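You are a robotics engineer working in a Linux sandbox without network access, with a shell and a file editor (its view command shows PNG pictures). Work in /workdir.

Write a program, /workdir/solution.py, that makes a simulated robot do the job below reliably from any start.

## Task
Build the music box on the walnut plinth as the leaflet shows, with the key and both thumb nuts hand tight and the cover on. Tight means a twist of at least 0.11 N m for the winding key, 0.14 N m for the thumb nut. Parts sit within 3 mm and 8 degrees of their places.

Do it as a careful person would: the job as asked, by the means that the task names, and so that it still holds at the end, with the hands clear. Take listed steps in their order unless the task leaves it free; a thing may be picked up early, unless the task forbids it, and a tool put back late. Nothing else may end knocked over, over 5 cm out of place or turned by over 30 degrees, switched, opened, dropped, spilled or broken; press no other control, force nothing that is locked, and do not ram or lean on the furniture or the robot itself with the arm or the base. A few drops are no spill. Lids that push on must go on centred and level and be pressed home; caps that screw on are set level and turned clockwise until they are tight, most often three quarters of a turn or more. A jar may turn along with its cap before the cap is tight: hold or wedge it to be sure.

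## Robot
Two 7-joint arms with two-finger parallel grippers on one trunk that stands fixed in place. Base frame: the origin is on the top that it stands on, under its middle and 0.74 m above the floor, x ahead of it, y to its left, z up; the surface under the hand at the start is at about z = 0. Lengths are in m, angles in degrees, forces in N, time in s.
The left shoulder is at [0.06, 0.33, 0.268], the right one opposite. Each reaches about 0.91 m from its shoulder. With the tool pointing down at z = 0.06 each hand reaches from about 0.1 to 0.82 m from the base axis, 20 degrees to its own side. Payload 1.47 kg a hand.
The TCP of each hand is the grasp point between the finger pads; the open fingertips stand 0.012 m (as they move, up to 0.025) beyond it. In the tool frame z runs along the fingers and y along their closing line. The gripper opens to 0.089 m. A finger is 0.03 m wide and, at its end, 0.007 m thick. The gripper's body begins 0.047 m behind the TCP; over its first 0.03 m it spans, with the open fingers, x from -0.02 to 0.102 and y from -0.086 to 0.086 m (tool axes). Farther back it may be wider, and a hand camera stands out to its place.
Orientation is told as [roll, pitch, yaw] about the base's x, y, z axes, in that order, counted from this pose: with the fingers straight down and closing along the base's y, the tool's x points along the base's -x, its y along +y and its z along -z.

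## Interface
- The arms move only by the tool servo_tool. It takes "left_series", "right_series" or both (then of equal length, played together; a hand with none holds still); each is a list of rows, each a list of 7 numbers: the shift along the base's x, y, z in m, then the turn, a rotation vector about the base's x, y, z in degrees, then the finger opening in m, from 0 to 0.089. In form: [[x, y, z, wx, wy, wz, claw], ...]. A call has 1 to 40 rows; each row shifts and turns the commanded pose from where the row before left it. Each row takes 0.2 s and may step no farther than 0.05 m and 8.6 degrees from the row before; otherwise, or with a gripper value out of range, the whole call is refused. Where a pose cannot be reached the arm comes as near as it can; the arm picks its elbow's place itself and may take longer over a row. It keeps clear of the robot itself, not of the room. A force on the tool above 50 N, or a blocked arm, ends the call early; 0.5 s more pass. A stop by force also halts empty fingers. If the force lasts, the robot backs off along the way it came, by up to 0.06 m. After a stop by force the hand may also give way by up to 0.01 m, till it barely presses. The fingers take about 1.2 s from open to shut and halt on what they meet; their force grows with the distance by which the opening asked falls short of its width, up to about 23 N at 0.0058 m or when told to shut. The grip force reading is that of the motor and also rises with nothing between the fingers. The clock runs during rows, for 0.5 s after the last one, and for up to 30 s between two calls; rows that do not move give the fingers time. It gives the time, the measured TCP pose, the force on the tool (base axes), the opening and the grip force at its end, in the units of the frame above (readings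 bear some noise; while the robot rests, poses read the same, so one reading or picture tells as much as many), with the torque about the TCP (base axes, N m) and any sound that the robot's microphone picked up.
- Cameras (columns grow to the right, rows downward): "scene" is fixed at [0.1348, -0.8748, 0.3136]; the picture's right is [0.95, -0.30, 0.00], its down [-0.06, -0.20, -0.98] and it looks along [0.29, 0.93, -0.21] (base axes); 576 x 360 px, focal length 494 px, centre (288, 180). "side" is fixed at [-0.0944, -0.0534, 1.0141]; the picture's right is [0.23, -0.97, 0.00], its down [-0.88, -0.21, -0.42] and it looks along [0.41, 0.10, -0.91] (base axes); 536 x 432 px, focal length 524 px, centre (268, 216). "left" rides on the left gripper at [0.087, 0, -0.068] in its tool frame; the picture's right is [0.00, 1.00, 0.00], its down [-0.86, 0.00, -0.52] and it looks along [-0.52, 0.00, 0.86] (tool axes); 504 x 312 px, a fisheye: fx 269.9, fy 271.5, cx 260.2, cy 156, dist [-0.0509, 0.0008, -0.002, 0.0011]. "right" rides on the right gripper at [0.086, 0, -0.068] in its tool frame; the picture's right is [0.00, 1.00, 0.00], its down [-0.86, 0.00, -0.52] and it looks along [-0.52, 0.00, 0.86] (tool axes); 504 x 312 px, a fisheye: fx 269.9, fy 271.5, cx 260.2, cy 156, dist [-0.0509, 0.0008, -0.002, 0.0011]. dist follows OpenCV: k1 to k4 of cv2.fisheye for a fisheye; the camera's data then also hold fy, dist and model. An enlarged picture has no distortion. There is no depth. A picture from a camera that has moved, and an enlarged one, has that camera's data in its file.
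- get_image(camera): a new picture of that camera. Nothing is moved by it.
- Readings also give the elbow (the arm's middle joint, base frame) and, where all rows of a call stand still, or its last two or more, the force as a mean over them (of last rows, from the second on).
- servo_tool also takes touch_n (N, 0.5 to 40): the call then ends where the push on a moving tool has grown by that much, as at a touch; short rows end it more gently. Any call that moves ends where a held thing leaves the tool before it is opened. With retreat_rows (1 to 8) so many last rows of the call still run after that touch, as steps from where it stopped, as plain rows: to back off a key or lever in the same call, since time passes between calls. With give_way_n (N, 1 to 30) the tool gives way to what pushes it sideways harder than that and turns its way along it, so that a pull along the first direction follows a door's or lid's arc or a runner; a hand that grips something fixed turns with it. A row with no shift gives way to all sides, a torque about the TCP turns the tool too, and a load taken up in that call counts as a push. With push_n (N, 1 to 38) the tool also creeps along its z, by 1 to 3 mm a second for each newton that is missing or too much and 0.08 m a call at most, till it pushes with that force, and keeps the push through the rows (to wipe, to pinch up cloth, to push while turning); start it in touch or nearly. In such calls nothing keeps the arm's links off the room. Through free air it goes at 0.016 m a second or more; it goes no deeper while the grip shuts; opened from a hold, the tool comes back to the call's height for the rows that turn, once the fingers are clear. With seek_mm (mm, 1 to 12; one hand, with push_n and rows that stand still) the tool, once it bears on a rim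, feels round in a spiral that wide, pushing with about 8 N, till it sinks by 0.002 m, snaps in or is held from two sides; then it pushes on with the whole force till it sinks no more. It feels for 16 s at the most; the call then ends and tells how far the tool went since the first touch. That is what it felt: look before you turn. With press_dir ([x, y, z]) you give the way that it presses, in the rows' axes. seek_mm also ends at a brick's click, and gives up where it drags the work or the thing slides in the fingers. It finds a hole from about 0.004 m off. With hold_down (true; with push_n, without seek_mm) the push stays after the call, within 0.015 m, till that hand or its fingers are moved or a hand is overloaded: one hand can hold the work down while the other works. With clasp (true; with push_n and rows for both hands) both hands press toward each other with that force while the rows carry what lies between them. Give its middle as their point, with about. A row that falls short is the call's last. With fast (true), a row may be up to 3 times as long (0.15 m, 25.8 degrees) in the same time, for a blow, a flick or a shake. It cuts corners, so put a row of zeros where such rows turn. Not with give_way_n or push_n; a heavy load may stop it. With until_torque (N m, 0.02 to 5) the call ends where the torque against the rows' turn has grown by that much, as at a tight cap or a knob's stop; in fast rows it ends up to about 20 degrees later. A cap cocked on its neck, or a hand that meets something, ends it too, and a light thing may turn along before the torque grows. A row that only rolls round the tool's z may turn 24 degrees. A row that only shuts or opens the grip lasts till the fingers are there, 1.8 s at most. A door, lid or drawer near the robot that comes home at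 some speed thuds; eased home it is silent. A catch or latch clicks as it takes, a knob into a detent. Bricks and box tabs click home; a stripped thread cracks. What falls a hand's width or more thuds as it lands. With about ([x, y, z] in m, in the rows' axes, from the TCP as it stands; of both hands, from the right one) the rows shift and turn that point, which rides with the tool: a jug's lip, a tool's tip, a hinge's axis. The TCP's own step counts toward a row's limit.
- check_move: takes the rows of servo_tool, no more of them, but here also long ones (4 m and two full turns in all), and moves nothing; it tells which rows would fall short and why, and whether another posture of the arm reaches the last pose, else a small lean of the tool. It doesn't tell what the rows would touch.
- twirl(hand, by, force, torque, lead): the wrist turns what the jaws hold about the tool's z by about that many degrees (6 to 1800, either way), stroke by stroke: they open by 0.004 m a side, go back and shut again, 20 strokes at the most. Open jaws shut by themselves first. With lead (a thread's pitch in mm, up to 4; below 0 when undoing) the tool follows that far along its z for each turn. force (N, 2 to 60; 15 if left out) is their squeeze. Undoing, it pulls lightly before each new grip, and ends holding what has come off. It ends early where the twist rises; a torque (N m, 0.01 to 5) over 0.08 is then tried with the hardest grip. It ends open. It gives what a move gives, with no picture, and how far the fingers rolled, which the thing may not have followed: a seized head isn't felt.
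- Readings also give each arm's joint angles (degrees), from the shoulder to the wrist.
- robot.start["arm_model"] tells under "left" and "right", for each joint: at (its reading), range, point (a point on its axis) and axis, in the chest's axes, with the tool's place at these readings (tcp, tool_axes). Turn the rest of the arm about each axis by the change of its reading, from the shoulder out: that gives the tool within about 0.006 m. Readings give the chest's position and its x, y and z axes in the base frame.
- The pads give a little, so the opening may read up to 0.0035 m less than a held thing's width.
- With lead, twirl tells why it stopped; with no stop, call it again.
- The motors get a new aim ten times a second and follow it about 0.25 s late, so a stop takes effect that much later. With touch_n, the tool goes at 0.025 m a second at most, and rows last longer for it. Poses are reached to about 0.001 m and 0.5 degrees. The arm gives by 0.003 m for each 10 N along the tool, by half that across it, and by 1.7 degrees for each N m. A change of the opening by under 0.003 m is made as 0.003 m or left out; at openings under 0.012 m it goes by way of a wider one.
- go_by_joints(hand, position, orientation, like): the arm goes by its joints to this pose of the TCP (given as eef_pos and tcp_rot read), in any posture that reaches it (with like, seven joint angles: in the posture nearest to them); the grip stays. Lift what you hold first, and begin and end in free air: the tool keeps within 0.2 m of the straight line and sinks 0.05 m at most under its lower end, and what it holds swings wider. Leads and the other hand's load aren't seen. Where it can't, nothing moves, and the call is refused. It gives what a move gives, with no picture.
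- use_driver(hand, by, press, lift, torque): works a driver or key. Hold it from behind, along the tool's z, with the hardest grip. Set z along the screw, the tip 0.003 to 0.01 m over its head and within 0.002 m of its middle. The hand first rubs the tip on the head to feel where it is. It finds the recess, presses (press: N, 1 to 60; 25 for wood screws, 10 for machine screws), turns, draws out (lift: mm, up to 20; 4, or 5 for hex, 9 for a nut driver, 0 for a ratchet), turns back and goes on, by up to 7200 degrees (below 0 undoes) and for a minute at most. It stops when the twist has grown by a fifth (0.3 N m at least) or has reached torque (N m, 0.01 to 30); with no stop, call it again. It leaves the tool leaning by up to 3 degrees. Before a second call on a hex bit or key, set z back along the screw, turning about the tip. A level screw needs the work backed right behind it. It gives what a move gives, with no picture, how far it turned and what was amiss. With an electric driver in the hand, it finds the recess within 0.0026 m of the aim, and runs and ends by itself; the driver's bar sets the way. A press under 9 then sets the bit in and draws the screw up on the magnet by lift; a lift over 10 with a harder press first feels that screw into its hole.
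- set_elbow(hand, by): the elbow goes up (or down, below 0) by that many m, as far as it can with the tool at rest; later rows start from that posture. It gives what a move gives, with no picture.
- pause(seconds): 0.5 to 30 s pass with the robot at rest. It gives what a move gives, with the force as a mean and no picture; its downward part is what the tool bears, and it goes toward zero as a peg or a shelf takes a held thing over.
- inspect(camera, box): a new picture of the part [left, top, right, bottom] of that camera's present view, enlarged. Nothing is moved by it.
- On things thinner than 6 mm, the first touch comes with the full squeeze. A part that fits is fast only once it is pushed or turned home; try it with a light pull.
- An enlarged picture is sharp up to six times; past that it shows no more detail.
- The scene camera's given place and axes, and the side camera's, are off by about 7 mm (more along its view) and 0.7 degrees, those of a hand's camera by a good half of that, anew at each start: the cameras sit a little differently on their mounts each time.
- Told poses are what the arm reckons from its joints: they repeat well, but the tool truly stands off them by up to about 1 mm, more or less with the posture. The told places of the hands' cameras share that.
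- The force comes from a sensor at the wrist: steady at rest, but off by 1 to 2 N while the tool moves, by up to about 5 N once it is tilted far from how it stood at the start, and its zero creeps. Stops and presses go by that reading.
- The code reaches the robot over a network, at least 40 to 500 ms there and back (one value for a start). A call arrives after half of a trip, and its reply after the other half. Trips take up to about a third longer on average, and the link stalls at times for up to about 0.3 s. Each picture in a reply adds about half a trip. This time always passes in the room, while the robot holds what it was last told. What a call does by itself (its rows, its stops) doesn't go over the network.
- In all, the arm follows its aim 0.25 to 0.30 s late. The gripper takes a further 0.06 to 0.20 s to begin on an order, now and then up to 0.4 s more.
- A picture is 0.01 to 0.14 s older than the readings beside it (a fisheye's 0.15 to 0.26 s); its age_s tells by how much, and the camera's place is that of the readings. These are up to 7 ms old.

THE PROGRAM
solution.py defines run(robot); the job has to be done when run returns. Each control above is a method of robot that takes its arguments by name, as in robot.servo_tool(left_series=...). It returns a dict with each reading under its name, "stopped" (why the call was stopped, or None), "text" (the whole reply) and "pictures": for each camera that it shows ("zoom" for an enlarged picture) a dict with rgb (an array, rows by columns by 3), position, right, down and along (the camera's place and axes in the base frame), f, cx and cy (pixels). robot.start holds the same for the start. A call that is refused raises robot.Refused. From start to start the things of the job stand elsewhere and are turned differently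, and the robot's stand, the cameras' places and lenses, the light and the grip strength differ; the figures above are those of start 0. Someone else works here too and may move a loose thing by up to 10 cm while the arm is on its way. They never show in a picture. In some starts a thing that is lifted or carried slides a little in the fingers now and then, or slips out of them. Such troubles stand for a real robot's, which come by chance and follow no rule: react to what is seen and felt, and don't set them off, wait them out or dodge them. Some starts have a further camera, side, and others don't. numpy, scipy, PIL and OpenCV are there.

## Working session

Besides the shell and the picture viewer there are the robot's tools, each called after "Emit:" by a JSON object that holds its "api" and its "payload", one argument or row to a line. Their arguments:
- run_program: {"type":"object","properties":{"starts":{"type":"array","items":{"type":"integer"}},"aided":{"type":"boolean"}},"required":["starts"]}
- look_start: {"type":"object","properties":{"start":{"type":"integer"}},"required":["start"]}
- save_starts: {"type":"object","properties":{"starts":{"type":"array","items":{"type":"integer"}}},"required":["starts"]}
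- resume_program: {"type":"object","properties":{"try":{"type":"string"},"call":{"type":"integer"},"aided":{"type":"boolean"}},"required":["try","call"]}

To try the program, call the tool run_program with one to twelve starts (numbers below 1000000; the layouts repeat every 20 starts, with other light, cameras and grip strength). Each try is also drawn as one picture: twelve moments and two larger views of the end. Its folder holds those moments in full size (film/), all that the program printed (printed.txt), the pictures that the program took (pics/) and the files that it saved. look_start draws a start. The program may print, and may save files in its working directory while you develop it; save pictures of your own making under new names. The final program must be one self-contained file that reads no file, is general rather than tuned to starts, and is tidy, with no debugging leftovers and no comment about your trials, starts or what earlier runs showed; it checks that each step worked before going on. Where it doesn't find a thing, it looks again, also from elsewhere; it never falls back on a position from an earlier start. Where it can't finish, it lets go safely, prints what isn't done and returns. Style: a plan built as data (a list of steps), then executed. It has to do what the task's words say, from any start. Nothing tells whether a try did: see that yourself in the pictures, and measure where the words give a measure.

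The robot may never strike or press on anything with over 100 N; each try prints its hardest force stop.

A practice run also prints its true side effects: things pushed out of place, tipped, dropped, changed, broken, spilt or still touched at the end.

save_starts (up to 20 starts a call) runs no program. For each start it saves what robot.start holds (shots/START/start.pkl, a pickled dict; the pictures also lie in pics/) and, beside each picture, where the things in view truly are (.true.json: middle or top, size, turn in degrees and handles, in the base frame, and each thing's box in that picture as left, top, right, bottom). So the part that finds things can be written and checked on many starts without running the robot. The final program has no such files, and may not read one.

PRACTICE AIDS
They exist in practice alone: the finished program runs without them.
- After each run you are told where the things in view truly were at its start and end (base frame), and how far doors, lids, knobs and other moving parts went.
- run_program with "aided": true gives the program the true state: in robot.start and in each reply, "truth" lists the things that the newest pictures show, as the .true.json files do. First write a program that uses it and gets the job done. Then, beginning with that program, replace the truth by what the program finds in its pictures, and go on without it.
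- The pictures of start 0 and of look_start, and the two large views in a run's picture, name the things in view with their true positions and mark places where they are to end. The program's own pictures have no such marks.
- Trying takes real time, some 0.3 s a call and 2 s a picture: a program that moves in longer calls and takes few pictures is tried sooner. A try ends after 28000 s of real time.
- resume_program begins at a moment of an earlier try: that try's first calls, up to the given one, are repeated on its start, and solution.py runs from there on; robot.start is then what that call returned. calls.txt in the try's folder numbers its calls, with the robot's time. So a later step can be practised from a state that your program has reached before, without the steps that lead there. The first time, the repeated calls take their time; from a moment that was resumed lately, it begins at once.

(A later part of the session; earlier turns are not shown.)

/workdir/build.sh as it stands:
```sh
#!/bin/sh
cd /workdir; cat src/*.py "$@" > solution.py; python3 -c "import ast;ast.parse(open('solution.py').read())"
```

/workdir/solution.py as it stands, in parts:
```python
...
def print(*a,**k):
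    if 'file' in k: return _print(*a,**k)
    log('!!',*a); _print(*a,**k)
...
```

```bash
cd /workdir; cat src/g_hand.py
```

```text
# ---------------------------------------------------------------------------
# The bench and the two hands
# ---------------------------------------------------------------------------

WIDE_OPEN = 0.089
OVERHEAD = 0.105    # nothing that lies about is this tall
CROSSING_HEIGHTS = (0.045, 0.075, OVERHEAD, 0.14, 0.19, 0.26)
MARGIN = 0.012
BOUNDS = {'left': 0.468, 'right': 0.75}    # how far the room is taken to be free to each side; a wall may stand close on the left

PARKED = np.array([85.0, 9, -80, 60, 0, 120, 0])    # high up, with the shoulder turned out of the other arm's way
WAYPOINT_SPOTS, WAYPOINT_HEIGHTS = ((0.22, 0.06), (0.3, 0.2), (0.4, 0.02)), (0.17, 0.3, 0.45)


class Thing:
    """A thing on the table: its last pose, whether that still holds, where it was taken from and where it was sought in vain."""

    def __init__(self, name, kind):
        self.name, self.kind, self.shape = name, kind, kind.shape
        self.pose = self.origin = shift(0.3 * X)
        self.known, self.mounted, self.misses = False, kind is PLINTH, []

    @property
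    def middle(self):
        return apply(self.pose, self.shape.middle)

    def likelihood(self, T):
        """Less than 1 where it was sought in vain, for a part on the table's far side, and for the leaflet facing away."""
        place = apply(T, self.shape.middle)
        usual = (0.6 - place[0]) / 0.1 if self.kind.grips else 2 * T[0, 1] if self.kind is LEAFLET else 1
        return np.clip(usual, 0.3, 1) * 0.6 ** sum(np.linalg.norm(place - miss) < 0.012 for miss in self.misses)


class Bench:
    """The robot, its latest readings and what is known of the things on the table."""

    def __init__(self, robot):
        self.robot, self.readings = robot, robot.start
        self.things = {name: Thing(name, kind) for name, kind in KINDS.items()}
        self.plinth = self.things['plinth']
        self.hands = [Hand(self, 'left', 1), Hand(self, 'right', -1)]
        self.random = np.random.default_rng(0)

    def call(self, control, **arguments):
        try:
            reply = getattr(self.robot, control)(**arguments)
        except self.robot.Refused as refusal:
            raise NoWay(f'{control} was refused: {refusal}') from refusal
        if 'left_eef_pos' in reply:
            self.readings = reply
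        return reply

    def standing(self, *but):
        """Shape and pose of each thing whose place is known and that no hand holds."""
        but += tuple(hand.held for hand in self.hands)
        return ROBOT_FEET + [(t.shape, t.pose) for t in self.things.values() if t.known and t not in but]

    def group(self, thing):
        """The things that move when this one does."""
        if thing.mounted and thing.kind in (PLINTH, BEDPLATE):
            return [t for t in self.things.values() if t.mounted]
        return [thing]

    def place(self, thing, T):
        group = self.group(thing)
        if self.plinth in group:
            T = upright(T, apply(T, thing.shape.middle))
        moved = T @ inverse(thing.pose)
        for t in group:
            t.pose, t.known = moved @ t.pose, True

    def forget(self, thing):
        for t in self.group(thing):
            t.known = False

    def looks(self, thing):
        """What a thing looks like, the plinth with all that is on it, and the other things that may hide it."""
        if thing is not self.plinth:
            return thing.kind, self.standing(thing)
        group = self.group(thing)
        return Kind(joined([(t.shape, inverse(thing.pose) @ t.pose) for t in group])), self.standing(*group)


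class Hand:
    def __init__(self, bench, name, side):
        self.bench, self.name, self.side = bench, name, side
        start = bench.readings
        self.chain = Chain(start['arm_model'][name], pose(np.array(start['chest axes']).T, start['chest position']), side)
        self.lens = lens = start['pictures'][name]
        axes = Rotation.from_matrix(np.column_stack([lens[k] for k in ('right', 'down', 'along')])).as_matrix()
        self.camera, self.cast = inverse(self.pose) @ pose(axes, lens['position']), np.zeros(3)
        self.opening, self.held, self.hold, self.gripped, self.parked = WIDE_OPEN, None, None, 0.0, False
        self.failures, self.refusals = [], []    # poses that it did not get to, and moves that the arm refused
        self.bound = max(BOUNDS[name], self.outreach + 5 * MM)
        self.waypoints = np.vstack([self.chain.postures(shift((x, y * side, z)) @ DOWN)
                                    for x, y in WAYPOINT_SPOTS for z in WAYPOINT_HEIGHTS])

    def reading(self, what):
        return np.array(self.bench.readings[f'{self.name}_{what}'], float)

    @property
    def pose(self):
        axes = Rotation.from_euler('xyz', self.reading('tcp_rot'), degrees=True).as_matrix()
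        return pose(axes @ DOWN[:3, :3], self.reading('eef_pos'))

    @property
    def joints(self):
        return self.reading('joint angles')

    @property
    def wound(self):
        """The angle of the last joint, counted clockwise as seen from behind the tool."""
        return self.joints[6] * np.sign(self.chain.axes[6] @ self.chain.tool[:3, 2])

    @property
    def outreach(self):
        """How far the arm stands out to its own side."""
        return (self.side * self.chain.balls(self.joints[None])[0, :, 1] + self.chain.ball_radius).max()

    @property
    def width(self):
        return float(self.reading('grip_width'))

    @property
    def shape(self):
        return gripper_shape(round(self.width / MM))

    @property
    def other(self):
        return next(hand for hand in self.bench.hands if hand is not self)

    def move(self, control, **arguments):
        """Calls a control, watching over the load; tells why it was stopped, if it was."""
        stopped, self.parked = self.bench.call(control, **arguments)['stopped'], False
        if self.held and ('left the tool' in (stopped or '') or self.width < 0.4 * self.gripped):
            thing = self.release()
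            thing.pose[2, 3], thing.known = 0, False
            raise Trouble(f'the {thing.name} slipped out of the fingers')
        return stopped

    def release(self):
        """Notes that the load is no longer held."""
        thing, self.held = self.held, None
        thing.pose = self.pose @ self.hold
        return thing

    # Moves by rows

    def play(self, rows, **options):
        """Plays rows of shift and turn; tells why they were stopped, if they were."""
        rows = [[*map(float, row), self.opening] for row in rows]
        for first in range(0, len(rows), 40):
            stopped = self.move('servo_tool', **{f'{self.name}_series': rows[first:first + 40]}, **options)
            if stopped:
                return stopped
        return None

    def glide(self, target, pace=0.02, point=(0, 0, 0), **options):
        """Takes a point of the tool straight to its target, by at most pace (m) a row. The arm aims in whole mm."""
        swing = turn_between(self.pose, target)
        swing *= np.linalg.norm(swing) > 0.5
        turned = turn(swing, self.pose[:3, 3]) @ self.pose
        move = np.round((apply(target, point) - apply(turned, point)) / MM * 0.999) * MM
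        count = int(np.ceil(max(np.linalg.norm(move) / pace, np.linalg.norm(swing) / 5)))
        rest = [np.zeros(6)] if np.linalg.norm(move) > 3 * MM else []
        return self.play([np.concatenate([move, swing]) / count] * count + rest, **options) if count else None

    def settle(self, target, point=(0, 0, 0)):
        """Corrects the pose as finely as the arm can."""
        for _ in range(2):
            if np.abs(offset(self.pose, target, point) / (MM, MM, MM, 0.012, 0.012, 0.012)).max() > 0.6:
                self.glide(target, point=point)

    def roll(self, degrees, step=15, **options):
        """Turns the downward tool clockwise as seen from above."""
        count = int(np.ceil(abs(degrees) / step))
        return self.play([(0, 0, 0, 0, 0, -degrees / count)] * count, **options) if count else None

    def open_to(self, opening):
        if opening != self.opening:
            self.opening = float(np.clip(opening, 0, WIDE_OPEN))
            self.play([np.zeros(6)])

    def pause(self, seconds=0.5):
        self.move('pause', seconds=seconds)

    # Moves by joints

    def room(self, Q, whole=True, alone=False):
        """For each posture, how far the arm stays from all else. The gripper counts only if whole. Alone, the other arm counts as parked."""
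        chain, other, bench = self.chain, self.other.chain, self.bench
        balls, radius, link = chain.balls(Q), chain.ball_radius, chain.ball_link
        x, y, z = balls.transpose(2, 0, 1)
        shunned = radius + 0.012 * (link == 0)
        own = np.linalg.norm(balls[:, :, None] - balls[:, None, link < 3], axis=-1) - shunned[link < 3]
        others = other.balls((PARKED if alone else self.other.joints)[None])
        others = np.linalg.norm(balls[:, :, None] - others, axis=-1) - shunned
        waived = np.outer(link == 6, other.ball_link == 6) * (not whole)
        far = [np.hypot(x + 0.2 * z - 0.01, y) - 0.055, (others + waived).min(2), own.min(2) + (link < 5)]
        far += [hand.bound - hand.side * y for hand in bench.hands]
        near = [z] + [shape.hull.distance(apply(inverse(T), balls.reshape(-1, 3))).reshape(z.shape) for shape, T in bench.standing()]
        return (np.minimum(np.min(far, 0), np.min(near, 0) + (link == 6) * (not whole)) - radius)[:, link > 0].min(1)

    def load_clears(self, Q):
        """Whether the load, if there is one, stays well off the table and the things on it in all these postures."""
        if not self.held:
            return True
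        load, standing = self.held.shape, self.bench.standing()
        return all(apply(T, load.corners)[:, 2].min() > MARGIN
                   and all(gap(load, T, shape, P, MARGIN) >= MARGIN for shape, P in standing)
                   for T in self.chain.tools(Q) @ self.hold)

    def postures(self, target, alone=False, onward=0 * Z):
        """The postures that reach a pose and leave room, also once shifted onward, and their costs, the best first."""
        Q = self.chain.postures(target)
        if not len(Q):
            return Q, np.zeros(0)
        room, slack = self.room(Q, False, alone), self.chain.slack(Q)
        failures = sum(np.linalg.norm(offset(T, target, (0, 0, 0)) / (0.02, 0.02, 0.02, 0.3, 0.3, 0.3)) < 1 for T in self.failures)
        cost = ((np.maximum(0, 18 - slack) ** 2).sum(1) / 100 + (np.abs(Q[:, 2]) + np.abs(Q[:, 4])) / 120
                + np.maximum(0, 20 - Q[:, 5]).clip(0, 25) / 10 + 3 * failures + 0.3 * self.bench.random.random(len(Q)))
        if onward.any():
            beyond, reached = self.chain.solve(shift(onward) @ target, Q)
            room = np.minimum(room, self.room(beyond, False, alone)) * reached
            cost += np.maximum(0, np.abs(beyond - Q).max(1) / (250 * np.linalg.norm(onward)) - 1)
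        cost += 60 * np.maximum(0, 0.05 - room)
        order = [k for k in np.argsort(cost) if room[k] > (4 + 3 * alone) * MM and slack[k].min() > 4 + alone]
        return Q[order], cost[order]

    def lowest(self, T):
        """How high the lowest point of the gripper and its load is at a pose."""
        points = [self.shape.corners] + ([apply(self.hold, self.held.shape.corners)] if self.held else [])
        return apply(T, np.vstack(points))[:, 2].min()

    def raised(self, T, height):
        return shift(Z * max(0, height - self.lowest(T))) @ T

    def ways_up(self, T, Q, costs):
        """(cost, posture) that the arm can rise to from a pose in these postures. A load is best kept low."""
        ways = []
        for height in np.unique(np.maximum(self.lowest(T), CROSSING_HEIGHTS)):
            if not len(Q):
                break
            tightest = np.minimum(self.room(Q, False), 4 * MM) - 0.5 * MM
            Q, good = self.chain.solve(self.raised(T, height), Q)
            good &= self.room(Q, False) > tightest
            Q, costs, extra = Q[good], costs[good], 10 * abs(height - OVERHEAD * (not self.held))
            ways += [(cost + extra + 5 * (room < 3 * MM), q)
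                     for cost, q, room in zip(costs, Q, self.room(Q)) if room > 3 * MM or height >= OVERHEAD]
        return ways

    def is_clear(self, first, last):
        """Whether the arm has room all the way from one posture to another, and is not known to refuse such a move."""
        alike = [np.abs(refused - (first, last)).max(1) < 15 for refused in self.refusals]
        if sum(same_end * (1 + same_start) for same_start, same_end in alike) > 1:
            return False
        path = np.linspace(first, last, 4 + int(np.abs(last - first).max() / 3))
        room = self.room(path)
        return room[-1] > 3 * MM and room.min() > min(room[0] - MM, room[-1] - MM, MARGIN) and self.load_clears(path)

    def route(self, ends):
        """The posture to rise to and those to pass from there to one of the ends: a best-first search among the waypoints."""
        ups = self.ways_up(self.pose, self.joints[None], np.zeros(1))
        if not ups or not ends:
            return None
        vias = self.waypoints.copy()
        vias[:, 6] = (self.joints[6] + min(ends, key=lambda end: end[0])[1][6]) / 2
        vias = vias[self.room(vias) > MARGIN]
        vias = list(zip(5 * bool(self.held) * (self.chain.tools(vias)[:, 2, 3] - WAYPOINT_HEIGHTS[0]), vias))
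        costs, Q = map(np.array, zip(*ends + vias + ups))
        legs = 0.5 + np.abs(Q[:, None] - Q).max(2) / 200 + costs
        ahead = legs[:, :len(ends)].min(1) * (np.arange(len(Q)) >= len(ends))
        queue, reached = sorted((costs[k] + ahead[k], [k]) for k in range(len(Q) - len(ups), len(Q))), set()
        while queue and len(reached) < 40:
            total, path = heapq.heappop(queue)
            here = path[-1]
            if here in reached or len(path) > 1 and not self.is_clear(*Q[path[-2:]]):
                continue
            if here < len(ends):
                return Q[path]
            reached.add(here)
            halfway = self.room((Q[here] + Q[:-len(ups)]) / 2)
            for k in np.flatnonzero(halfway > min(self.room(Q[[here]])[0], 3 * MM) - MM):
                heapq.heappush(queue, (total - ahead[here] + legs[here, k] + ahead[k], path + [k]))
        return None

    def cross(self, ends):
        """Rises and crosses over by the joints to one of the ends, (cost, posture); tells whether it got there."""
        self.refusals = []
        for _ in range(3):
            if not self.ways_up(self.pose, self.joints[None], np.zeros(1)):
                self.work_free()
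        for _ in range(9):
            postures = self.route(ends)
            if postures is None:
                break
            rise = np.diff(self.chain.tools(np.array([self.joints, postures[0]]))[:, 2, 3]).item()
            if rise > 2 * MM:
                self.expect_free(self.glide(shift(Z * rise) @ self.pose))
            if all(self.is_clear(self.joints, posture) and self.jump(posture) for posture in postures[1:]):
                return True
        return False

    def work_free(self):
        """Moves a little up, and to the side that leaves the most room."""
        targets = np.array([shift(0.02 * np.array([x, y, 1])) @ self.pose for x in (-1, 0, 1) for y in (-1, 0, 1)])
        Q, reached = self.chain.solve(targets, np.tile(self.joints, (len(targets), 1)))
        self.glide(targets[np.argmax(reached + self.room(Q) + 3 * np.minimum(self.room(Q, False), 0.01))], 5 * MM, touch_n=10)

    def ends_over(self, target, least=0.0, onward=0):
        Q, costs = self.postures(target, onward=Z * least + onward)
        return self.ways_up(shift(Z * least) @ target, Q[:8], costs[:8])

    def travel(self, target, least=0.0, onward=0):
        """Arrives at or straight above the target, at least so far above, in a posture that can shift onward from it."""
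        if not self.cross(self.ends_over(target, least, onward)):
            self.failures.append(target)
            raise NoWay(f'the {self.name} arm finds no free way')

    def jump(self, posture):
        """Goes to a posture by the joints; tells whether the arm agreed to."""
        T = self.chain.tools(posture[None])[0]
        angles = Rotation.from_matrix(T[:3, :3] @ DOWN[:3, :3]).as_euler('xyz', degrees=True)
        try:
            self.expect_free(self.move('go_by_joints', hand=self.name, position=T[:3, 3].tolist(),
                                       orientation=angles.tolist(), like=posture.tolist()))
        except NoWay:
            self.refusals.append(np.array([self.joints, posture]))
            return False
        return True

    def expect_free(self, stopped):
        if 'blocked' in (stopped or '') and self.outreach > self.bound - 0.03:
            self.bound = min(self.bound, self.outreach) - MARGIN
        if stopped:
            raise Trouble(f'the {self.name} arm was stopped: {stopped}')

    def go(self, target, onward):
        self.travel(target, onward=onward)
        if np.linalg.norm(target[:3, 3] - self.pose[:3, 3]) > 2 * MM:
            self.expect_free(self.glide(target))

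    def park(self):
        """Gets out of the other arm's way; a load is kept low."""
        for yaw in (-20, 40, -80) * (not self.parked):
            low = shift((0.36, 0.34 * self.side, 0.1)) @ turn(Z * yaw * self.side) @ DOWN
            self.parked = self.cross(self.ends_over(low) if self.held else [(0, PARKED)])
            if self.parked:
                return
            self.work_free()

    # Pictures

    def look(self, point, radius):
        """An enlarged picture of what lies within a radius of a point."""
        self.pause()
        lens, (rows, columns) = self.lens, self.lens['rgb'].shape[:2]
        sight = apply(inverse(self.pose @ self.camera), point)
        angles = np.arctan2((np.hypot(*sight[:2]), radius * 2 ** 0.5), (sight[2], np.linalg.norm(sight)))
        reach, corner = lens['f'] * angles * (1 + lens['dist'][0] * angles ** 2)
        half = np.clip(corner / 2 ** 0.5, columns / 12, rows / 2)
        middle = np.clip((lens['cx'], lens['cy']) + reach * unit(sight[:2]), half, (columns - half, rows - half))
        reply = self.bench.call('inspect', camera=self.name, box=[*map(float, middle - half), *map(float, middle + half)])
        blockers = [(hand.shape, hand.pose) for hand in self.bench.hands] + [(ARM_COLUMN, T) for T in ARM_PLACES]
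        return View(reply['pictures']['zoom'], self.pose @ self.camera, self.cast, blockers)
```

```bash
cd /workdir; cat src/i_grasp.py src/j_moves.py
```

```text
# ---------------------------------------------------------------------------
# Choosing grasps
# ---------------------------------------------------------------------------

STAND_OFF = 0.09    # how far back each hand is before and after a part passes between them


@dataclass
class Grasp:
    """The tool's pose in a part's frame, how wide the fingers are shut on it and open round it (m), and the pads' pose."""
    tool: np.ndarray
    width: float
    opening: float
    pads: np.ndarray

    def turned(self, twin):
        return Grasp(twin @ self.tool, self.width, self.opening, twin @ self.pads)

    def squeezed(self, hold):
        """A part's pose in the tool once the pads have squared and centred it."""
        pads = hold @ self.pads
        return shift(Y * -pads[1, 3]) @ align(pads[:3, 1], Y, pads[:3, 3]) @ hold


@functools.lru_cache(None)
def clears_itself(kind, width, tool):
    return gap(gripper_shape(round(width) + 2), np.reshape(tool, (4, 4)), kind.shape, np.eye(4), 2 * MM) > 0.3 * MM


def grasps(kind, grips, poses):
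    """(cost, grasp) that come from above at each of the poses and keep the fingertips off what the part rests on."""
    ups = np.array([T[2, :3] for T in poses])
    flips = (1,) if kind.folds == ROUND and kind.axis is Z else (1, -1)
    for grip, flip, lean in itertools.product(grips, flips, np.arange(-180, 180, 7.5)):
        across, at = flip * grip.across, np.multiply(grip.at, MM)
        along = np.sin(np.radians(lean)) * np.cross(across, -Z) - np.cos(np.radians(lean)) * Z
        tilts = np.degrees(np.arccos(np.clip(-ups @ along, -1, 1)))
        if tilts.max() > 48 or np.abs(ups @ across).max() > 0.45:
            continue
        axes = np.column_stack([np.cross(across, along), across, along])
        for aside in grip.asides:
            corners = np.array([(s * 14.5 - aside, t * grip.width / 2, 0) for s in (1, -1) for t in (1, -1)]) * MM @ axes.T + at
            heights = (corners @ ups.T).min(0) - (kind.shape.corners @ ups.T).min(0)
            deepest = min(grip.depth, ((heights / MM - 0.7) / (-ups @ along)).min())
            for depth in {deepest, max(1.5, deepest - 3)} if deepest >= 1.5 else ():
                tool = pose(axes, at) @ shift(np.array([-aside, 0, depth - fingertip(grip.width)]) * MM)
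                askew, shallow = abs((lean + 45) % 90 - 45), 3 * (1 - depth / grip.depth) + 0.7 * (deepest - depth)
                cost = tilts.sum() / 30 + (tilts.max() / 30) ** 2 + askew / 20 + abs(aside) / 4 + shallow + grip.cost
                yield cost, Grasp(tool, grip.width * MM, (grip.width + 10) * MM, pose(axes, at))


def gripper_cost(hand, thing, at, grasp, meeting=False):
    """The cost of the gripper's coming down on a part at a pose, and of its closing there, among the other things."""
    if not hand.held and not clears_itself(thing.kind, grasp.width / MM, tuple(grasp.tool.round(4).flat)):
        return np.inf
    T, others = at @ grasp.tool, hand.bench.standing(thing)
    stages = [(grasp.width, 0.001)] + [(grasp.opening, rise) for rise in (0.001, 0.012, 0.025, 0.045, 0.07)]
    room = 0.003
    for opening, rise in stages:
        shape, P = gripper_shape(round(opening / MM)), shift(Z * rise) @ T
        if apply(P, shape.corners)[:, 2].min() < -2 * MM:
            return np.inf
        for other, Q in others:
            room = gap(shape, P, other, Q, room)
            if room < -0.5 * MM:
                return np.inf
    costs = hand.postures(T, alone=True, onward=-STAND_OFF * T[:3, 2] if meeting else 0.05 * Z)[1]
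    return costs[0] + np.interp(room / MM, (-0.5, 1.2, 3), (7, 0.9, 0)) if len(costs) else np.inf


@dataclass
class Hold:
    """A hand with its grasp on a part at a pose."""
    hand: Hand
    grasp: Grasp
    at: np.ndarray

    @property
    def tool(self):
        return self.at @ self.grasp.tool


def best_hold(hand, thing, grasp, poses):
    """The cost and the hold at the best of these poses."""
    tilts = [angle((at @ grasp.tool)[:3, 2], -Z) for at in poses]
    options = [((tilt - min(tilts)) / 10, at) for tilt, at in zip(tilts, poses) if tilt < 60]
    for cost, at in cheapest(options, lambda at: gripper_cost(hand, thing, at, grasp), slack=0.5):
        return cost, Hold(hand, grasp, at)
    return np.inf, None


def plan_carry(hand, thing, goals):
    """The cost and the holds at both ends of the best way to carry a part to one of its goals in one hand."""
    placings = {}

    def placing(grasp):
        key = grasp.tool.round(5).tobytes()
        if key not in placings:
            placings[key] = best_hold(hand, thing, grasp, goals)
        return placings[key]

    def cost_of(hold):
        cost = gripper_cost(hand, thing, hold.at, hold.grasp)
        return cost if cost == np.inf else cost + placing(hold.grasp)[0]

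    options = [(cost, Hold(hand, grasp, start)) for start in present_poses(thing)
               for cost, grasp in grasps(thing.kind, thing.kind.grips, (start, goals[0]))]
    for cost, hold in cheapest(options, cost_of, slack=0.5):
        return cost, [hold, placing(hold.grasp)[1]]
    return np.inf, None


def meeting_cost(shape, giver, taker, camera):
    """The cost of two grasps on one part at once, and of what the giver hides from the taker's camera."""
    if angle(giver.tool[:3, 2], taker.tool[:3, 2]) < 70:
        return np.inf
    room = min(gap(gripper_shape(round(a / MM)), giver.tool, gripper_shape(round(b / MM)), taker.tool @ shift(Z * -back), 4 * MM)
               for a, b, back in ((giver.width, taker.opening, 0), (giver.width, taker.opening, 0.02), (giver.opening, taker.width, 0)))
    eye, back = (taker.tool @ shift(Z * -0.015) @ camera)[:3, 3], inverse(giver.tool)
    hidden = gripper_shape(round(giver.width / MM)).opaque.hides(apply(back, shape.points[shape.visible(eye)]), apply(back, eye))
    return 4 - room / MM + 10 * hidden.mean() ** 2 if room > MM else np.inf


def meeting_place(hand, thing, giver, taker):
    """The cost and the part's pose where it is best handed over, each hand coming from its own side."""
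    a, b = giver.tool[:3, 2], taker.tool[:3, 2]
    between = unit(a - b)
    down = unit(a + b + 0.01 * giver.tool[:3, 0])
    axes = pose(np.column_stack([np.cross(between, down) * hand.side, -between * hand.side, -down]))
    options = [(height * 10 + abs(yaw) / 40, shift((x, 0, height)) @ turn(Z * yaw) @ inverse(axes))
               for x in (0.3, 0.38) for height in (0.12, 0.16, 0.22) for yaw in (0, 25, -25)]
    sides = ((hand, giver), (hand.other, taker))
    best = cheapest(options, lambda T: sum(gripper_cost(who, thing, T, grasp, True) for who, grasp in sides), slack=0.5)
    return best[0] if best else (np.inf, None)


def plan_handover(hand, thing, goals):
    """The cost and the holds of the best way to take a part in one hand and mount it with the other."""
    kind, firsts, lasts = thing.kind, [], []
    for grip in kind.grips:
        holds = [(cost, Hold(hand, grasp, at)) for at in present_poses(thing) for cost, grasp in grasps(kind, [grip], [at])]
        firsts += cheapest(holds, lambda hold: gripper_cost(hand, thing, hold.at, hold.grasp), 12)
        lasts += cheapest(grasps(kind, [grip], goals[:1]), lambda grasp: best_hold(hand.other, thing, grasp, goals)[0], 4)
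    options = [(a + b, (first, last.turned(twin), twin))
               for a, first in firsts for b, last in lasts for twin in kind.twins[::max(1, kind.folds // 8)]]
    plans = [(np.inf, None)]
    for cost, (first, last, twin) in cheapest(options, lambda o: meeting_cost(thing.shape, o[0].grasp, o[1], hand.other.camera), 4, 1):
        more, place = meeting_place(hand, thing, first.grasp, last)
        final = best_hold(hand.other, thing, last, [goal @ inverse(twin) for goal in goals])[1]
        plans.append((cost + more, [first, Hold(hand, first.grasp, place), Hold(hand.other, last, place), final]))
    return min(plans, key=lambda plan: plan[0])


def present_poses(thing):
    """The poses that a thing may be said to have; one of a round thing's has its y axis level."""
    kind, up = thing.kind, thing.pose[2, :3]
    if kind.folds != ROUND:
        return [thing.pose]
    spin = np.degrees(np.arctan2(-up[1], up @ np.cross(kind.axis, Y)))
    return [thing.pose @ turn(kind.axis * spin) @ twin for twin in kind.twins]


def spare_poses(hand, thing, rests):
    """Poses in which a thing rests on a bare stretch of the table, if possible one that both hands reach well."""
    spots = np.array([(x, y * hand.side, 0) for x in np.arange(0.13, 0.48, 0.01) for y in np.arange(-0.2, 0.42, 0.01)])
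    standing = hand.bench.standing(thing)
    clear = [shape.hull.distance(apply(inverse(T), spots + 0.005 * Z)) for shape, T in standing]
    clear.append(np.linalg.norm((spots - hand.chain.shoulder)[:, :2], axis=1) - 0.18)
    room = np.minimum(np.min(clear, 0), thing.shape.radius + 0.03)
    handy = np.array([0.3, 0.1 * hand.side, 0]) + hand.bench.random.uniform(-0.1, 0.1, 3)
    poses = [T @ shift(apply(rest, thing.shape.middle) * (-1, -1, 0)) @ rest for rest in rests for T in turns(Z, 12)]
    for spot in spots[np.argsort(0.1 * np.linalg.norm(spots - handy, axis=1) - room)[:40:4]]:
        free = [shift(spot) @ P for P in poses if all(gap(thing.shape, shift(spot) @ P, *other, 5 * MM) > 4 * MM for other in standing)]
        if free:
            return free
    return [thing.origin]


def plan_fetch(bench, thing, goals):
    """The holds of the best way to bring a part to a goal: in one hand, else from hand to hand."""
    plans = [(np.inf, None)]
    for (planner, extra), hand in itertools.product(((plan_carry, 0), (plan_handover, 3)), by_nearness(bench, thing.middle)):
        cost, holds = planner(hand, thing, goals)
        plans.append((cost + extra + bench.random.random(), holds))
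        if min(cost for cost, _ in plans) < 7 + extra:
            break
    return min(plans, key=lambda plan: plan[0])[1]


def plan_shift(bench, thing):
    """The holds of a way to move a part to a bare place, from where it is easier to take."""
    for rest in thing.kind.all_rests:
        plans = [plan_carry(hand, thing, spare_poses(hand, thing, [rest])) for hand in bench.hands]
        holds = min(plans, key=lambda plan: plan[0] + bench.random.random())[1]
        if holds:
            return holds
    raise Trouble(f'neither hand can take the {thing.name}')


def plan_upright(bench, thing):
    """The best hold on a mounted part along its axis, high enough for the fingers to swing over its neighbours."""
    straight = [replace(grasp, tool=shift(2 * MM * Z) @ grasp.tool)
                for cost, grasp in grasps(thing.kind, thing.kind.grips[:1], [UPRIGHT]) if cost < 0.1]
    options = [(2 * rank, Hold(hand, grasp, at)) for rank, hand in enumerate(by_nearness(bench, thing.middle))
               for at in present_poses(thing) for grasp in straight]
    for _, hold in cheapest(options, lambda hold: gripper_cost(hold.hand, thing, hold.at, hold.grasp), slack=0.5):
        return hold
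    raise Trouble(f'neither hand can get at the {thing.name}')


# ---------------------------------------------------------------------------
# Picking, placing and turning
# ---------------------------------------------------------------------------

class Moved(Trouble):
    """The work is not where it was."""


def lower(hand, target, touch=4.0, pace=1.0 * MM):
    """Goes slowly to a pose; tells whether it touched something on the way."""
    return bool(hand.glide(target, pace, touch_n=touch))


def back_off(hand, back, distance=0.05):
    hand.glide(shift(back * distance) @ hand.pose, 5 * MM, touch_n=12)


def close_on(hand, thing, grasp, back, prior):
    """Comes up to a part against the direction 'back', correcting by what the camera sees, and shuts the fingers."""
    try:
        for distance in (0.025, 0.004):
            near = shift(back * distance) @ thing.pose @ grasp.tool
            touched = lower(hand, near, 6, 5 * MM)
            if touched or np.linalg.norm(near[:3, 3] - hand.pose[:3, 3]) > 4 * MM:
                for failed in hand.bench.hands if touched else [hand]:
                    failed.failures.append(thing.pose @ grasp.tool)
                raise Trouble(f'the fingers do not get to the {thing.name}')
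            if not track(hand, thing, thing.shape.radius + 0.008, prior):
                raise Trouble(f'the {thing.name} is not where it was')
        target = thing.pose @ grasp.tool
        hand.settle(shift(back * 0.004) @ target)
        if not lower(hand, target):
            hand.settle(target)
        hand.open_to(0)
        if not -4.5 * MM < hand.width - grasp.width < 2.5 * MM:
            raise Trouble(f'the fingers did not close on the {thing.name}')
    except Trouble:
        hand.open_to(grasp.opening)
        back_off(hand, back)
        raise


def take_hold(hand, thing, grasp):
    hand.held, hand.hold, hand.gripped = thing, grasp.squeezed(inverse(hand.pose) @ thing.pose), hand.width


def grip(hold, thing):
    """Comes down on a standing part and shuts the fingers on it."""
    hand, thing.pose = hold.hand, hold.at
    hand.other.park()
    hand.travel(hold.tool, 0.04)
    hand.open_to(hold.grasp.opening)
    close_on(hand, thing, hold.grasp, Z, stiffness((0.6, 0.6, 0.3), 0.6))


def pick(hold, thing):
    hand = hold.hand
    grip(hold, thing)
    thing.origin = thing.pose
    take_hold(hand, thing, hold.grasp)
    if lower(hand, shift(Z * 0.02) @ hand.pose, 12, 4 * MM):
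        let_go(hand)
        raise Trouble(f'the {thing.name} is stuck')
    look_at_load(hand)


def hand_over(giver, taker):
    thing = giver.hand.held
    giver.hand.go(giver.at @ inverse(giver.hand.hold), -STAND_OFF * giver.tool[:3, 2])
    look_at_load(giver.hand)
    thing.pose = giver.hand.pose @ giver.hand.hold
    taker.hand.open_to(taker.grasp.opening)
    taker.hand.go(thing.pose @ taker.grasp.tool @ shift(Z * -STAND_OFF), STAND_OFF * taker.tool[:3, 2])
    close_on(taker.hand, thing, taker.grasp, -taker.tool[:3, 2], stiffness(1, 0.6))
    giver.hand.held = None
    take_hold(taker.hand, thing, taker.grasp)
    giver.hand.open_to(giver.grasp.opening)
    giver.hand.glide(giver.hand.pose @ shift(Z * -STAND_OFF), 0.01)
    giver.hand.park()
    look_at_load(taker.hand)


def let_go(hand):
    hand.release()
    hand.open_to(hand.width + 0.011)
    back_off(hand, Z)


def aim(hand, goals):
    """The best of the goals for the load as it now sits in the fingers."""
    grasp = Grasp(inverse(hand.hold), hand.width + MM, hand.width + 0.011, None)
    hold = best_hold(hand, hand.held, grasp, goals)[1]
    if hold is None:
        raise Trouble(f'the {hand.held.name} cannot be put there as it is held')
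    return hold.at


def put_aside(hand):
    """Sets the load down on a bare stretch of the table."""
    hand.other.park()
    goal = aim(hand, spare_poses(hand, hand.held, hand.held.kind.all_rests))
    hand.travel(goal @ inverse(hand.hold), 0.02)
    lower(hand, shift(Z * 0.004) @ goal @ inverse(hand.hold), 4, 4 * MM)
    lower(hand, shift(Z * -0.003) @ goal @ inverse(hand.hold), 2.5, 0.5 * MM)
    let_go(hand)


def height_over(hand, host, seat):
    return (hand.pose @ hand.hold)[2, 3] - (host.pose @ seat)[2, 3]


def line_up(hand, host, seat, rise):
    """Looks at the load and at its host, brings the load straight above its seat and lowers it to that height."""
    look_at_load(hand)
    if not track(hand, host, 0.09, stiffness((1, 1, 0.2), (0.1, 0.1, 1))):
        raise Moved(f'the {host.name} is not where it was')
    target, middle = host.pose @ seat @ inverse(hand.hold), hand.hold[:3, 3]
    for height in (max(rise, height_over(hand, host, seat)), rise):
        hand.expect_free(hand.glide(shift(Z * height) @ target, 4 * MM, middle, touch_n=6))
    hand.settle(shift(Z * rise) @ target, middle)


def put(hand, host, seat, entry, stop):
    """Lowers the held part from where it first meets the others (entry) to where it stops, both above its seat."""
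    line_up(hand, host, seat, entry + 0.005)
    for _ in range(3):
        line_up(hand, host, seat, entry + 0.002)
        for touch in (4, 4, 6, 9):
            lower(hand, shift(Z * (stop - 0.003 - height_over(hand, host, seat))) @ hand.pose, touch, 0.6 * MM)
            if height_over(hand, host, seat) < stop + 2 * MM:
                return
            force = hand.reading('force') * (1, 1, 0)
            hand.glide(shift(np.round(force / max(1.0, np.abs(force).max())) * MM) @ hand.pose)
        if lower(hand, shift(Z * (entry + 0.005 - height_over(hand, host, seat))) @ hand.pose, 14, 2 * MM):
            return
    raise Trouble(f'the {hand.held.name} does not go home')


def twirl(hand, twist):
    """Runs a knurled nut down its thread until it resists with this twist (N m). The strokes keep the wrist off its ends."""
    for _ in range(20):
        hand.open_to(0.03)
        hand.roll(-110 - hand.wound, 20)
        stopped = hand.move('twirl', hand=hand.name, by=190, force=15, torque=twist, lead=1.0)
        if 'rose to the torque' in (stopped or ''):
            return True
        if hand.width < 0.01:
            break
    return False


def wind(hand, twist):
    """Turns a winged key clockwise, half a turn at a stroke, until it resists with this twist (N m)."""
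    for _ in range(20):
        height, unloaded = hand.pose[2, 3], hand.reading('wrist_torque')[2]
        if hand.roll(np.clip(100 - hand.wound, 0, 190), push_n=3, until_torque=0.12):
            # Less will do if the twist stops rising, since the plinth may be turning along.
            for enough in np.linspace(twist, 0.7 * twist, 6):
                hand.roll(6)
                hand.pause()
                if abs(hand.reading('wrist_torque')[2] - unloaded) > enough:
                    return True
        again = upright(hand.pose, hand.pose[:3, 3])
        again[2, 3] = height - 0.4 * MM
        hand.open_to(0.045)
        hand.glide(again)
        if hand.wound > 20:
            hand.roll(-180, 20)
        hand.open_to(0)
    return False
```

```bash
cd /workdir; cat src/k_plan.py
```

```text
# ---------------------------------------------------------------------------
# The steps. An attempt at one ends with its check, and raises Trouble if that fails.
# ---------------------------------------------------------------------------

@dataclass
class Calibrate:
    hand: int

    def __str__(self):
        return f'calibrating the {("left", "right")[self.hand]} camera'

    def attempt(self, bench):
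        hand = bench.hands[self.hand]
        if not calibrate(hand):
            hand.other.park()
            view_by(hand, np.array([bench.random.uniform(0.2, 0.35), 0.15 * hand.side, 0]), 0.2, 0.4, (0, 20), [])
            if not calibrate(hand):
                raise Trouble('the fingers are not seen')


class Survey:
    def __str__(self):
        return 'finding the plinth and the parts'

    def attempt(self, bench):
        survey(bench)
        if not bench.plinth.known:
            raise Trouble('the plinth is not found')
        for hand in bench.hands:
            # Where two things were laid out, there is room to work round them.
            outermost = sorted(hand.side * t.middle[1] for t in bench.things.values() if t.known)[-2:]
            hand.bound = max(hand.bound, min(outermost) + 0.2)


@dataclass
class Tune:
    hand: int

    def __str__(self):
        return f'tuning the {("left", "right")[self.hand]} camera'

    def attempt(self, bench):
        hand = bench.hands[self.hand]
        parts = [t.middle for t in bench.things.values() if t.known and t.kind.grips and t.kind is not COVER]
        spot = min(parts + [bench.plinth.middle], key=lambda p: np.linalg.norm(p - (0.3, 0.18 * hand.side, 0)))
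        if not tune(hand, spot):
            survey(bench)
            raise Trouble('its views do not agree')


class Measure:
    def __str__(self):
        return 'measuring the plinth'

    def attempt(self, bench):
        locate(bench, bench.plinth)


@dataclass
class Mount:
    """Sets a part on its seat on the host. From the seat up (mm): entry is where it first meets
    the others, stop is where it comes to rest if it is not turned. It is pressed home with press (N)."""
    part: str
    host: str
    at: tuple
    entry: float
    stop: float = 0
    press: float = 8

    def __str__(self):
        return f'mounting the {self.part}'

    def goals(self, bench):
        kind = bench.things[self.part].kind
        seat = bench.things[self.host].pose @ shift(np.multiply(self.at, MM))
        return [seat @ twin for twin in (turns(Z, ROUND) if self.stop else kind.twins)]

    def nearest_goal(self, bench):
        return min(self.goals(bench), key=lambda goal: np.linalg.norm(turn_between(goal, bench.things[self.part].pose)))

    def fits(self, bench, highest):
        """Whether the part was last seen on its seat, at most so many mm above it."""
        thing, goal = bench.things[self.part], self.nearest_goal(bench)
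        x, y, z = offset(goal, thing.pose, thing.shape.middle)[:3] / MM
        spins = self.stop or thing.kind.folds == ROUND
        askew = (angle(goal[:3, :3] @ thing.kind.axis, thing.pose[:3, :3] @ thing.kind.axis) if spins
                 else np.linalg.norm(turn_between(goal, thing.pose)))
        return np.hypot(x, y) < 3.2 and -2.5 < z < highest + 1.8 and askew < 6

    def is_seated(self, bench, highest):
        """Looks for the part, and at the plinth too where that may have moved."""
        thing = bench.things[self.part]
        if thing.mounted and not (thing.known and study(bench, thing)):
            locate(bench, bench.plinth)
            thing.mounted = False
        if not thing.mounted:
            locate(bench, thing)
        if not self.fits(bench, highest) and np.linalg.norm(thing.middle - bench.plinth.middle) < 0.11:
            thing.mounted = False
            locate(bench, bench.plinth)
            locate(bench, thing)
        thing.mounted = self.fits(bench, highest)
        if thing.mounted and not self.stop:
            thing.pose = self.nearest_goal(bench)
        return thing.mounted

    def fetch(self, bench):
        """Takes the part; tells the hand that holds it in the end."""
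        thing = bench.things[self.part]
        holds = plan_fetch(bench, thing, self.goals(bench))
        if holds is None:
            pick(plan_shift(bench, thing)[0], thing)
            raise Trouble(f'the {thing.name} has to be taken from another place')
        pick(holds[0], thing)
        if holds[-1].hand is not holds[0].hand:
            hand_over(*holds[1:3])
        return holds[-1].hand

    def deliver(self, hand):
        bench, host = hand.bench, hand.bench.things[self.host]
        for _ in range(3):
            goal = aim(hand, self.goals(bench))
            hand.other.park()
            hand.travel(goal @ inverse(hand.hold), self.entry * MM + 0.02)
            try:
                return put(hand, host, inverse(host.pose) @ goal, self.entry * MM, self.stop * MM)
            except Moved:
                hand.park()
                locate(bench, bench.plinth)
        raise Trouble(f'the {host.name} is not seen past the {self.part}')

    def attempt(self, bench):
        thing = bench.things[self.part]
        look_round(bench, thing)
        if not self.is_seated(bench, self.stop):
            hand = self.fetch(bench)
            self.deliver(hand)
            if self.press:
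                lower(hand, shift(Z * -(2 + 0.5 * self.press) * MM) @ hand.pose, self.press - 4, 0.5 * MM)
            let_go(hand)
            if not self.is_seated(bench, self.stop):
                raise Trouble(f'the {thing.name} does not sit on its seat')

    def ensure(self, bench):
        if not self.is_seated(bench, self.stop):
            self.attempt(bench)


@dataclass
class Recheck:
    """Makes sure that a part that nothing holds down is still on its seat."""
    mount: Mount

    def __str__(self):
        return f'checking the {self.mount.part}'

    def attempt(self, bench):
        self.mount.ensure(bench)


@dataclass
class Tighten:
    """Turns a mounted part down its thread, by the given means, until it resists with a twist (N m)."""
    mount: Mount
    means: callable
    twist: float

    def __str__(self):
        return f'tightening the {self.mount.part}'

    def attempt(self, bench):
        thing = bench.things[self.mount.part]
        self.mount.ensure(bench)
        thing.pose = upright(thing.pose, thing.middle)
        hold = plan_upright(bench, thing)
        grip(hold, thing)
        try:
            tight = self.means(hold.hand, self.twist)
        finally:
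            thing.pose = hold.hand.pose @ inverse(hold.grasp.tool)
            hold.hand.open_to(hold.grasp.opening)
            back_off(hold.hand, Z)
        if not (tight and self.mount.is_seated(bench, 0)):
            raise Trouble(f'the {thing.name} is not tight on its seat')


def make_plan():
    """The leaflet's steps in their order."""
    key = Mount('winding key', 'bedplate', (*ARBOR, 22), entry=8, stop=3, press=0)
    cylinder = Mount('cylinder', 'bedplate', (11, 12, 21.5), entry=11.5)
    governor = Mount('governor', 'bedplate', (66, 8, 6), entry=8)
    first_nut = Mount('first thumb nut', 'plinth', (*STUDS[0], 44.8), entry=15.2, stop=7, press=0)
    second_nut = Mount('second thumb nut', 'plinth', (*STUDS[1], 44.8), entry=15.2, stop=7, press=0)
    return [
        Calibrate(0),
        Calibrate(1),
        Survey(),
        Tune(0),
        Tune(1),
        Measure(),
        Mount('bedplate', 'plinth', (0, 0, 24), entry=36),
        Mount('spring barrel', 'bedplate', (*ARBOR, 6), entry=24),
        key,
        Tighten(key, wind, 0.21),
        cylinder,
        governor,
        Mount('comb', 'plinth', (11, -21, 34.8), entry=25.2),
        first_nut,
        Tighten(first_nut, twirl, 0.23),
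        second_nut,
        Tighten(second_nut, twirl, 0.23),
        Recheck(cylinder),
        Recheck(governor),
        Mount('cover', 'plinth', (0, 0, 18), entry=6, press=18),
    ]


# ---------------------------------------------------------------------------
# Carrying out the plan
# ---------------------------------------------------------------------------

ATTEMPTS = 7


def empty_hands(bench):
    """Sets down whatever is held: on a bare place or, failing that, on whatever lies below."""
    for hand in bench.hands:
        with contextlib.suppress(Trouble):
            if hand.held:
                put_aside(hand)
        with contextlib.suppress(Trouble):
            if hand.held:
                lower(hand, shift(Z * -hand.pose[2, 3]) @ hand.pose, 4, 3 * MM)
                let_go(hand)


def carry_out(step, bench):
    for _ in range(ATTEMPTS):
        try:
            step.attempt(bench)
            return True
        except (Trouble, ValueError, cv2.error) as trouble:
            print(f'While {step}: {trouble}.')
            empty_hands(bench)
    return False


def run(robot):
    bench = Bench(robot)
    undone = list(itertools.dropwhile(lambda step: carry_out(step, bench), make_plan()))
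    for hand in bench.hands:
        with contextlib.suppress(Trouble):
            hand.park()
    print('Not done: ' + ', '.join(map(str, undone)) + '.' if undone else 'The music box is built.')
```

```bash
cd /workdir; ./build.sh; awk 'length>125 {print FILENAME":"FNR": "length}' src/*.py | tr '\n' ' '; echo; python3 - <<'EOF'
import ast,re,collections
s=open('/workdir/solution.py').read(); t=ast.parse(s)
defs=set()
for n in ast.walk(t):
    if isinstance(n,(ast.FunctionDef,ast.ClassDef)): defs.add(n.name)
    if isinstance(n,ast.Name) and isinstance(n.ctx,ast.Store): defs.add(n.id)
    if isinstance(n,ast.Attribute) and isinstance(n.ctx,ast.Store): defs.add(n.attr)
    if isinstance(n,ast.alias): defs.add((n.asname or n.name))
used=set()
for n in ast.walk(t):
    if isinstance(n,ast.Name) and isinstance(n.ctx,ast.Load): used.add(n.id)
    if isinstance(n,ast.Attribute) and isinstance(n.ctx,ast.Load): used.add(n.attr)
print(sorted(defs-used))
for f in ast.walk(t):
    if isinstance(f,ast.FunctionDef):
        loads={n.id for n in ast.walk(f) if isinstance(n,ast.Name) and isinstance(n.ctx,ast.Load)}
        st={n.id for n in ast.walk(f) if isinstance(n,ast.Name) and isinstance(n.ctx,ast.Store)}|{a.arg for a in f.args.args}
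        u=st-loads-{'_','self'}
        if u: print(f.name,u)
EOF
```

```text
src/c_parts.py:44: 126 src/c_parts.py:61: 128 src/c_parts.py:71: 131 src/c_parts.py:89: 128 src/c_parts.py:130: 137 src/c_parts.py:155: 130 src/c_parts.py:201: 129 src/e_find.py:9: 127 src/e_find.py:73: 134 src/e_find.py:93: 127 src/e_find.py:95: 131 src/e_find.py:96: 149 src/e_find.py:108: 130 src/g_hand.py:11: 130 src/g_hand.py:18: 129 src/g_hand.py:192: 141 src/g_hand.py:203: 133 src/g_hand.py:221: 131 src/g_hand.py:264: 126 src/g_hand.py:310: 126 src/h_look.py:225: 127 src/i_grasp.py:44: 128 src/i_grasp.py:119: 129 src/i_grasp.py:120: 136 src/i_grasp.py:122: 129 src/i_grasp.py:149: 135 src/i_grasp.py:175: 136 
['_', '__init__', '__str__', 'edge_of', 'run']
```

```bash
cd /workdir; awk 'length>125 {print FILENAME":"FNR": "$0}' src/*.py | cut -c1-200
```

```text
src/c_parts.py:44:     wing = np.array([(0, 10.05), (5.3, 10.05), (15, 12.7), (16.6, 14.6), (16.6, 19.6), (15.6, 21.7), (13.2, 22.7), (0, 19.6)])
src/c_parts.py:61:     return Shape([block((-34.82, 34.82), (-6.8, 6.8), (0, 10), 'steel'), block((-29.9, 32.9), (6.8, 20.7), (8.5, 10), 'steel')],
src/c_parts.py:71:     shell = Solid([oblong(85, 45, 4, 0), oblong(85, 45, 4, 59), oblong(84.2, 44.2, 3.5, 61), oblong(82, 42, 2, 62)], 'clear', True)
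src/c_parts.py:89:     return Shape([prism([(-96, 4), (-92.3, 4), (56.2, 263.5), (53.3, 265)], (-210, 210), 'paper', ALONG_X)], spacing=4, grain=3)
src/c_parts.py:130:         return [rest @ twin for rest in self.rests for twin in self.twins[::self.folds if rest is UPRIGHT else max(1, self.folds // 12)]]
src/c_parts.py:155: GOVERNOR = Kind(governor_shape(), [Grip((0, 0, 13), Y, 26, 7), Grip((0, 0, 13), X, 14, 7, 2), Grip((0, 0, 17), Y, 26, 6, 2, (0,)),
src/c_parts.py:201:                          (s * inner, s * outer), 'robot', ALONG_Y) for half, back, tip, inner, outer in layers for s in (1, -1)],
src/e_find.py:9:           'walnut': ((0.15, 1), (-0.05, 0.13)), 'board': ((0.08, 0.18), (0.17, 0.28)), 'paper': ((-0.06, 0.06), (-0.03, 0.06))}
src/e_find.py:73:             self.layers[height, channel] = total if channel == -1 else np.int16(200 * total / np.maximum(self.layer(height, -1), 0.9))
src/e_find.py:93:             for yaw, floor in itertools.product(np.arange(0, 360 / (kind.folds if upright else 1), 360 / around), kind.floors):
src/e_find.py:95:                 slants = np.round((np.arctan2(tangents[:, 1], tangents[:, 0]) + np.radians(yaw + 90)) * SLANTS / np.pi).astype(int)
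src/e_find.py:96:                 standing_out = self.mean(apply(T, body), stuffs) * (1 - 0.7 * self.mean(apply(T, halo), [max(stuffs, key=stuffs.count)] * len(halo)))
src/e_find.py:108:     """A resting thing seen from above: edge points and their directions, inner points and their channels, and points round it."""
src/g_hand.py:11: BOUNDS = {'left': 0.468, 'right': 0.75}    # how far the room is taken to be free to each side; a wall may stand close on the left
src/g_hand.py:18:     """A thing on the table: its last pose, whether that still holds, where it was taken from and where it was sought in vain."""
src/g_hand.py:192:         """For each posture, how far the arm stays from all else. The gripper counts only if whole. Alone, the other arm counts as parked."""
src/g_hand.py:203:         near = [z] + [shape.hull.distance(apply(inverse(T), balls.reshape(-1, 3))).reshape(z.shape) for shape, T in bench.standing()]
src/g_hand.py:221:         failures = sum(np.linalg.norm(offset(T, target, (0, 0, 0)) / (0.02, 0.02, 0.02, 0.3, 0.3, 0.3)) < 1 for T in self.failures)
src/g_hand.py:264:         """The posture to rise to and those to pass from there to one of the ends: a best-first search among the waypoints."""
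src/g_hand.py:310:         self.glide(targets[np.argmax(reached + self.room(Q) + 3 * np.minimum(self.room(Q, False), 0.01))], 5 * MM, touch_n=10)
src/h_look.py:225:     slips = [shift(Z * slide * MM) @ turn(Y * swing, pads) @ hand.hold for slide in (0, 3, 6) for swing in (0, 5, -5, 12, -12)]
src/i_grasp.py:44:             corners = np.array([(s * 14.5 - aside, t * grip.width / 2, 0) for s in (1, -1) for t in (1, -1)]) * MM @ axes.T + at
src/i_grasp.py:119:     room = min(gap(gripper_shape(round(a / MM)), giver.tool, gripper_shape(round(b / MM)), taker.tool @ shift(Z * -back), 4 * MM)
src/i_grasp.py:120:                for a, b, back in ((giver.width, taker.opening, 0), (giver.width, taker.opening, 0.02), (giver.opening, taker.width, 0)))
src/i_grasp.py:122:     hidden = gripper_shape(round(giver.width / MM)).opaque.hides(apply(back, shape.points[shape.visible(eye)]), apply(back, eye))
src/i_grasp.py:149:     for cost, (first, last, twin) in cheapest(options, lambda o: meeting_cost(thing.shape, o[0].grasp, o[1], hand.other.camera), 4, 1):
src/i_grasp.py:175:         free = [shift(spot) @ P for P in poses if all(gap(thing.shape, shift(spot) @ P, *other, 5 * MM) > 4 * MM for other in standing)]
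```

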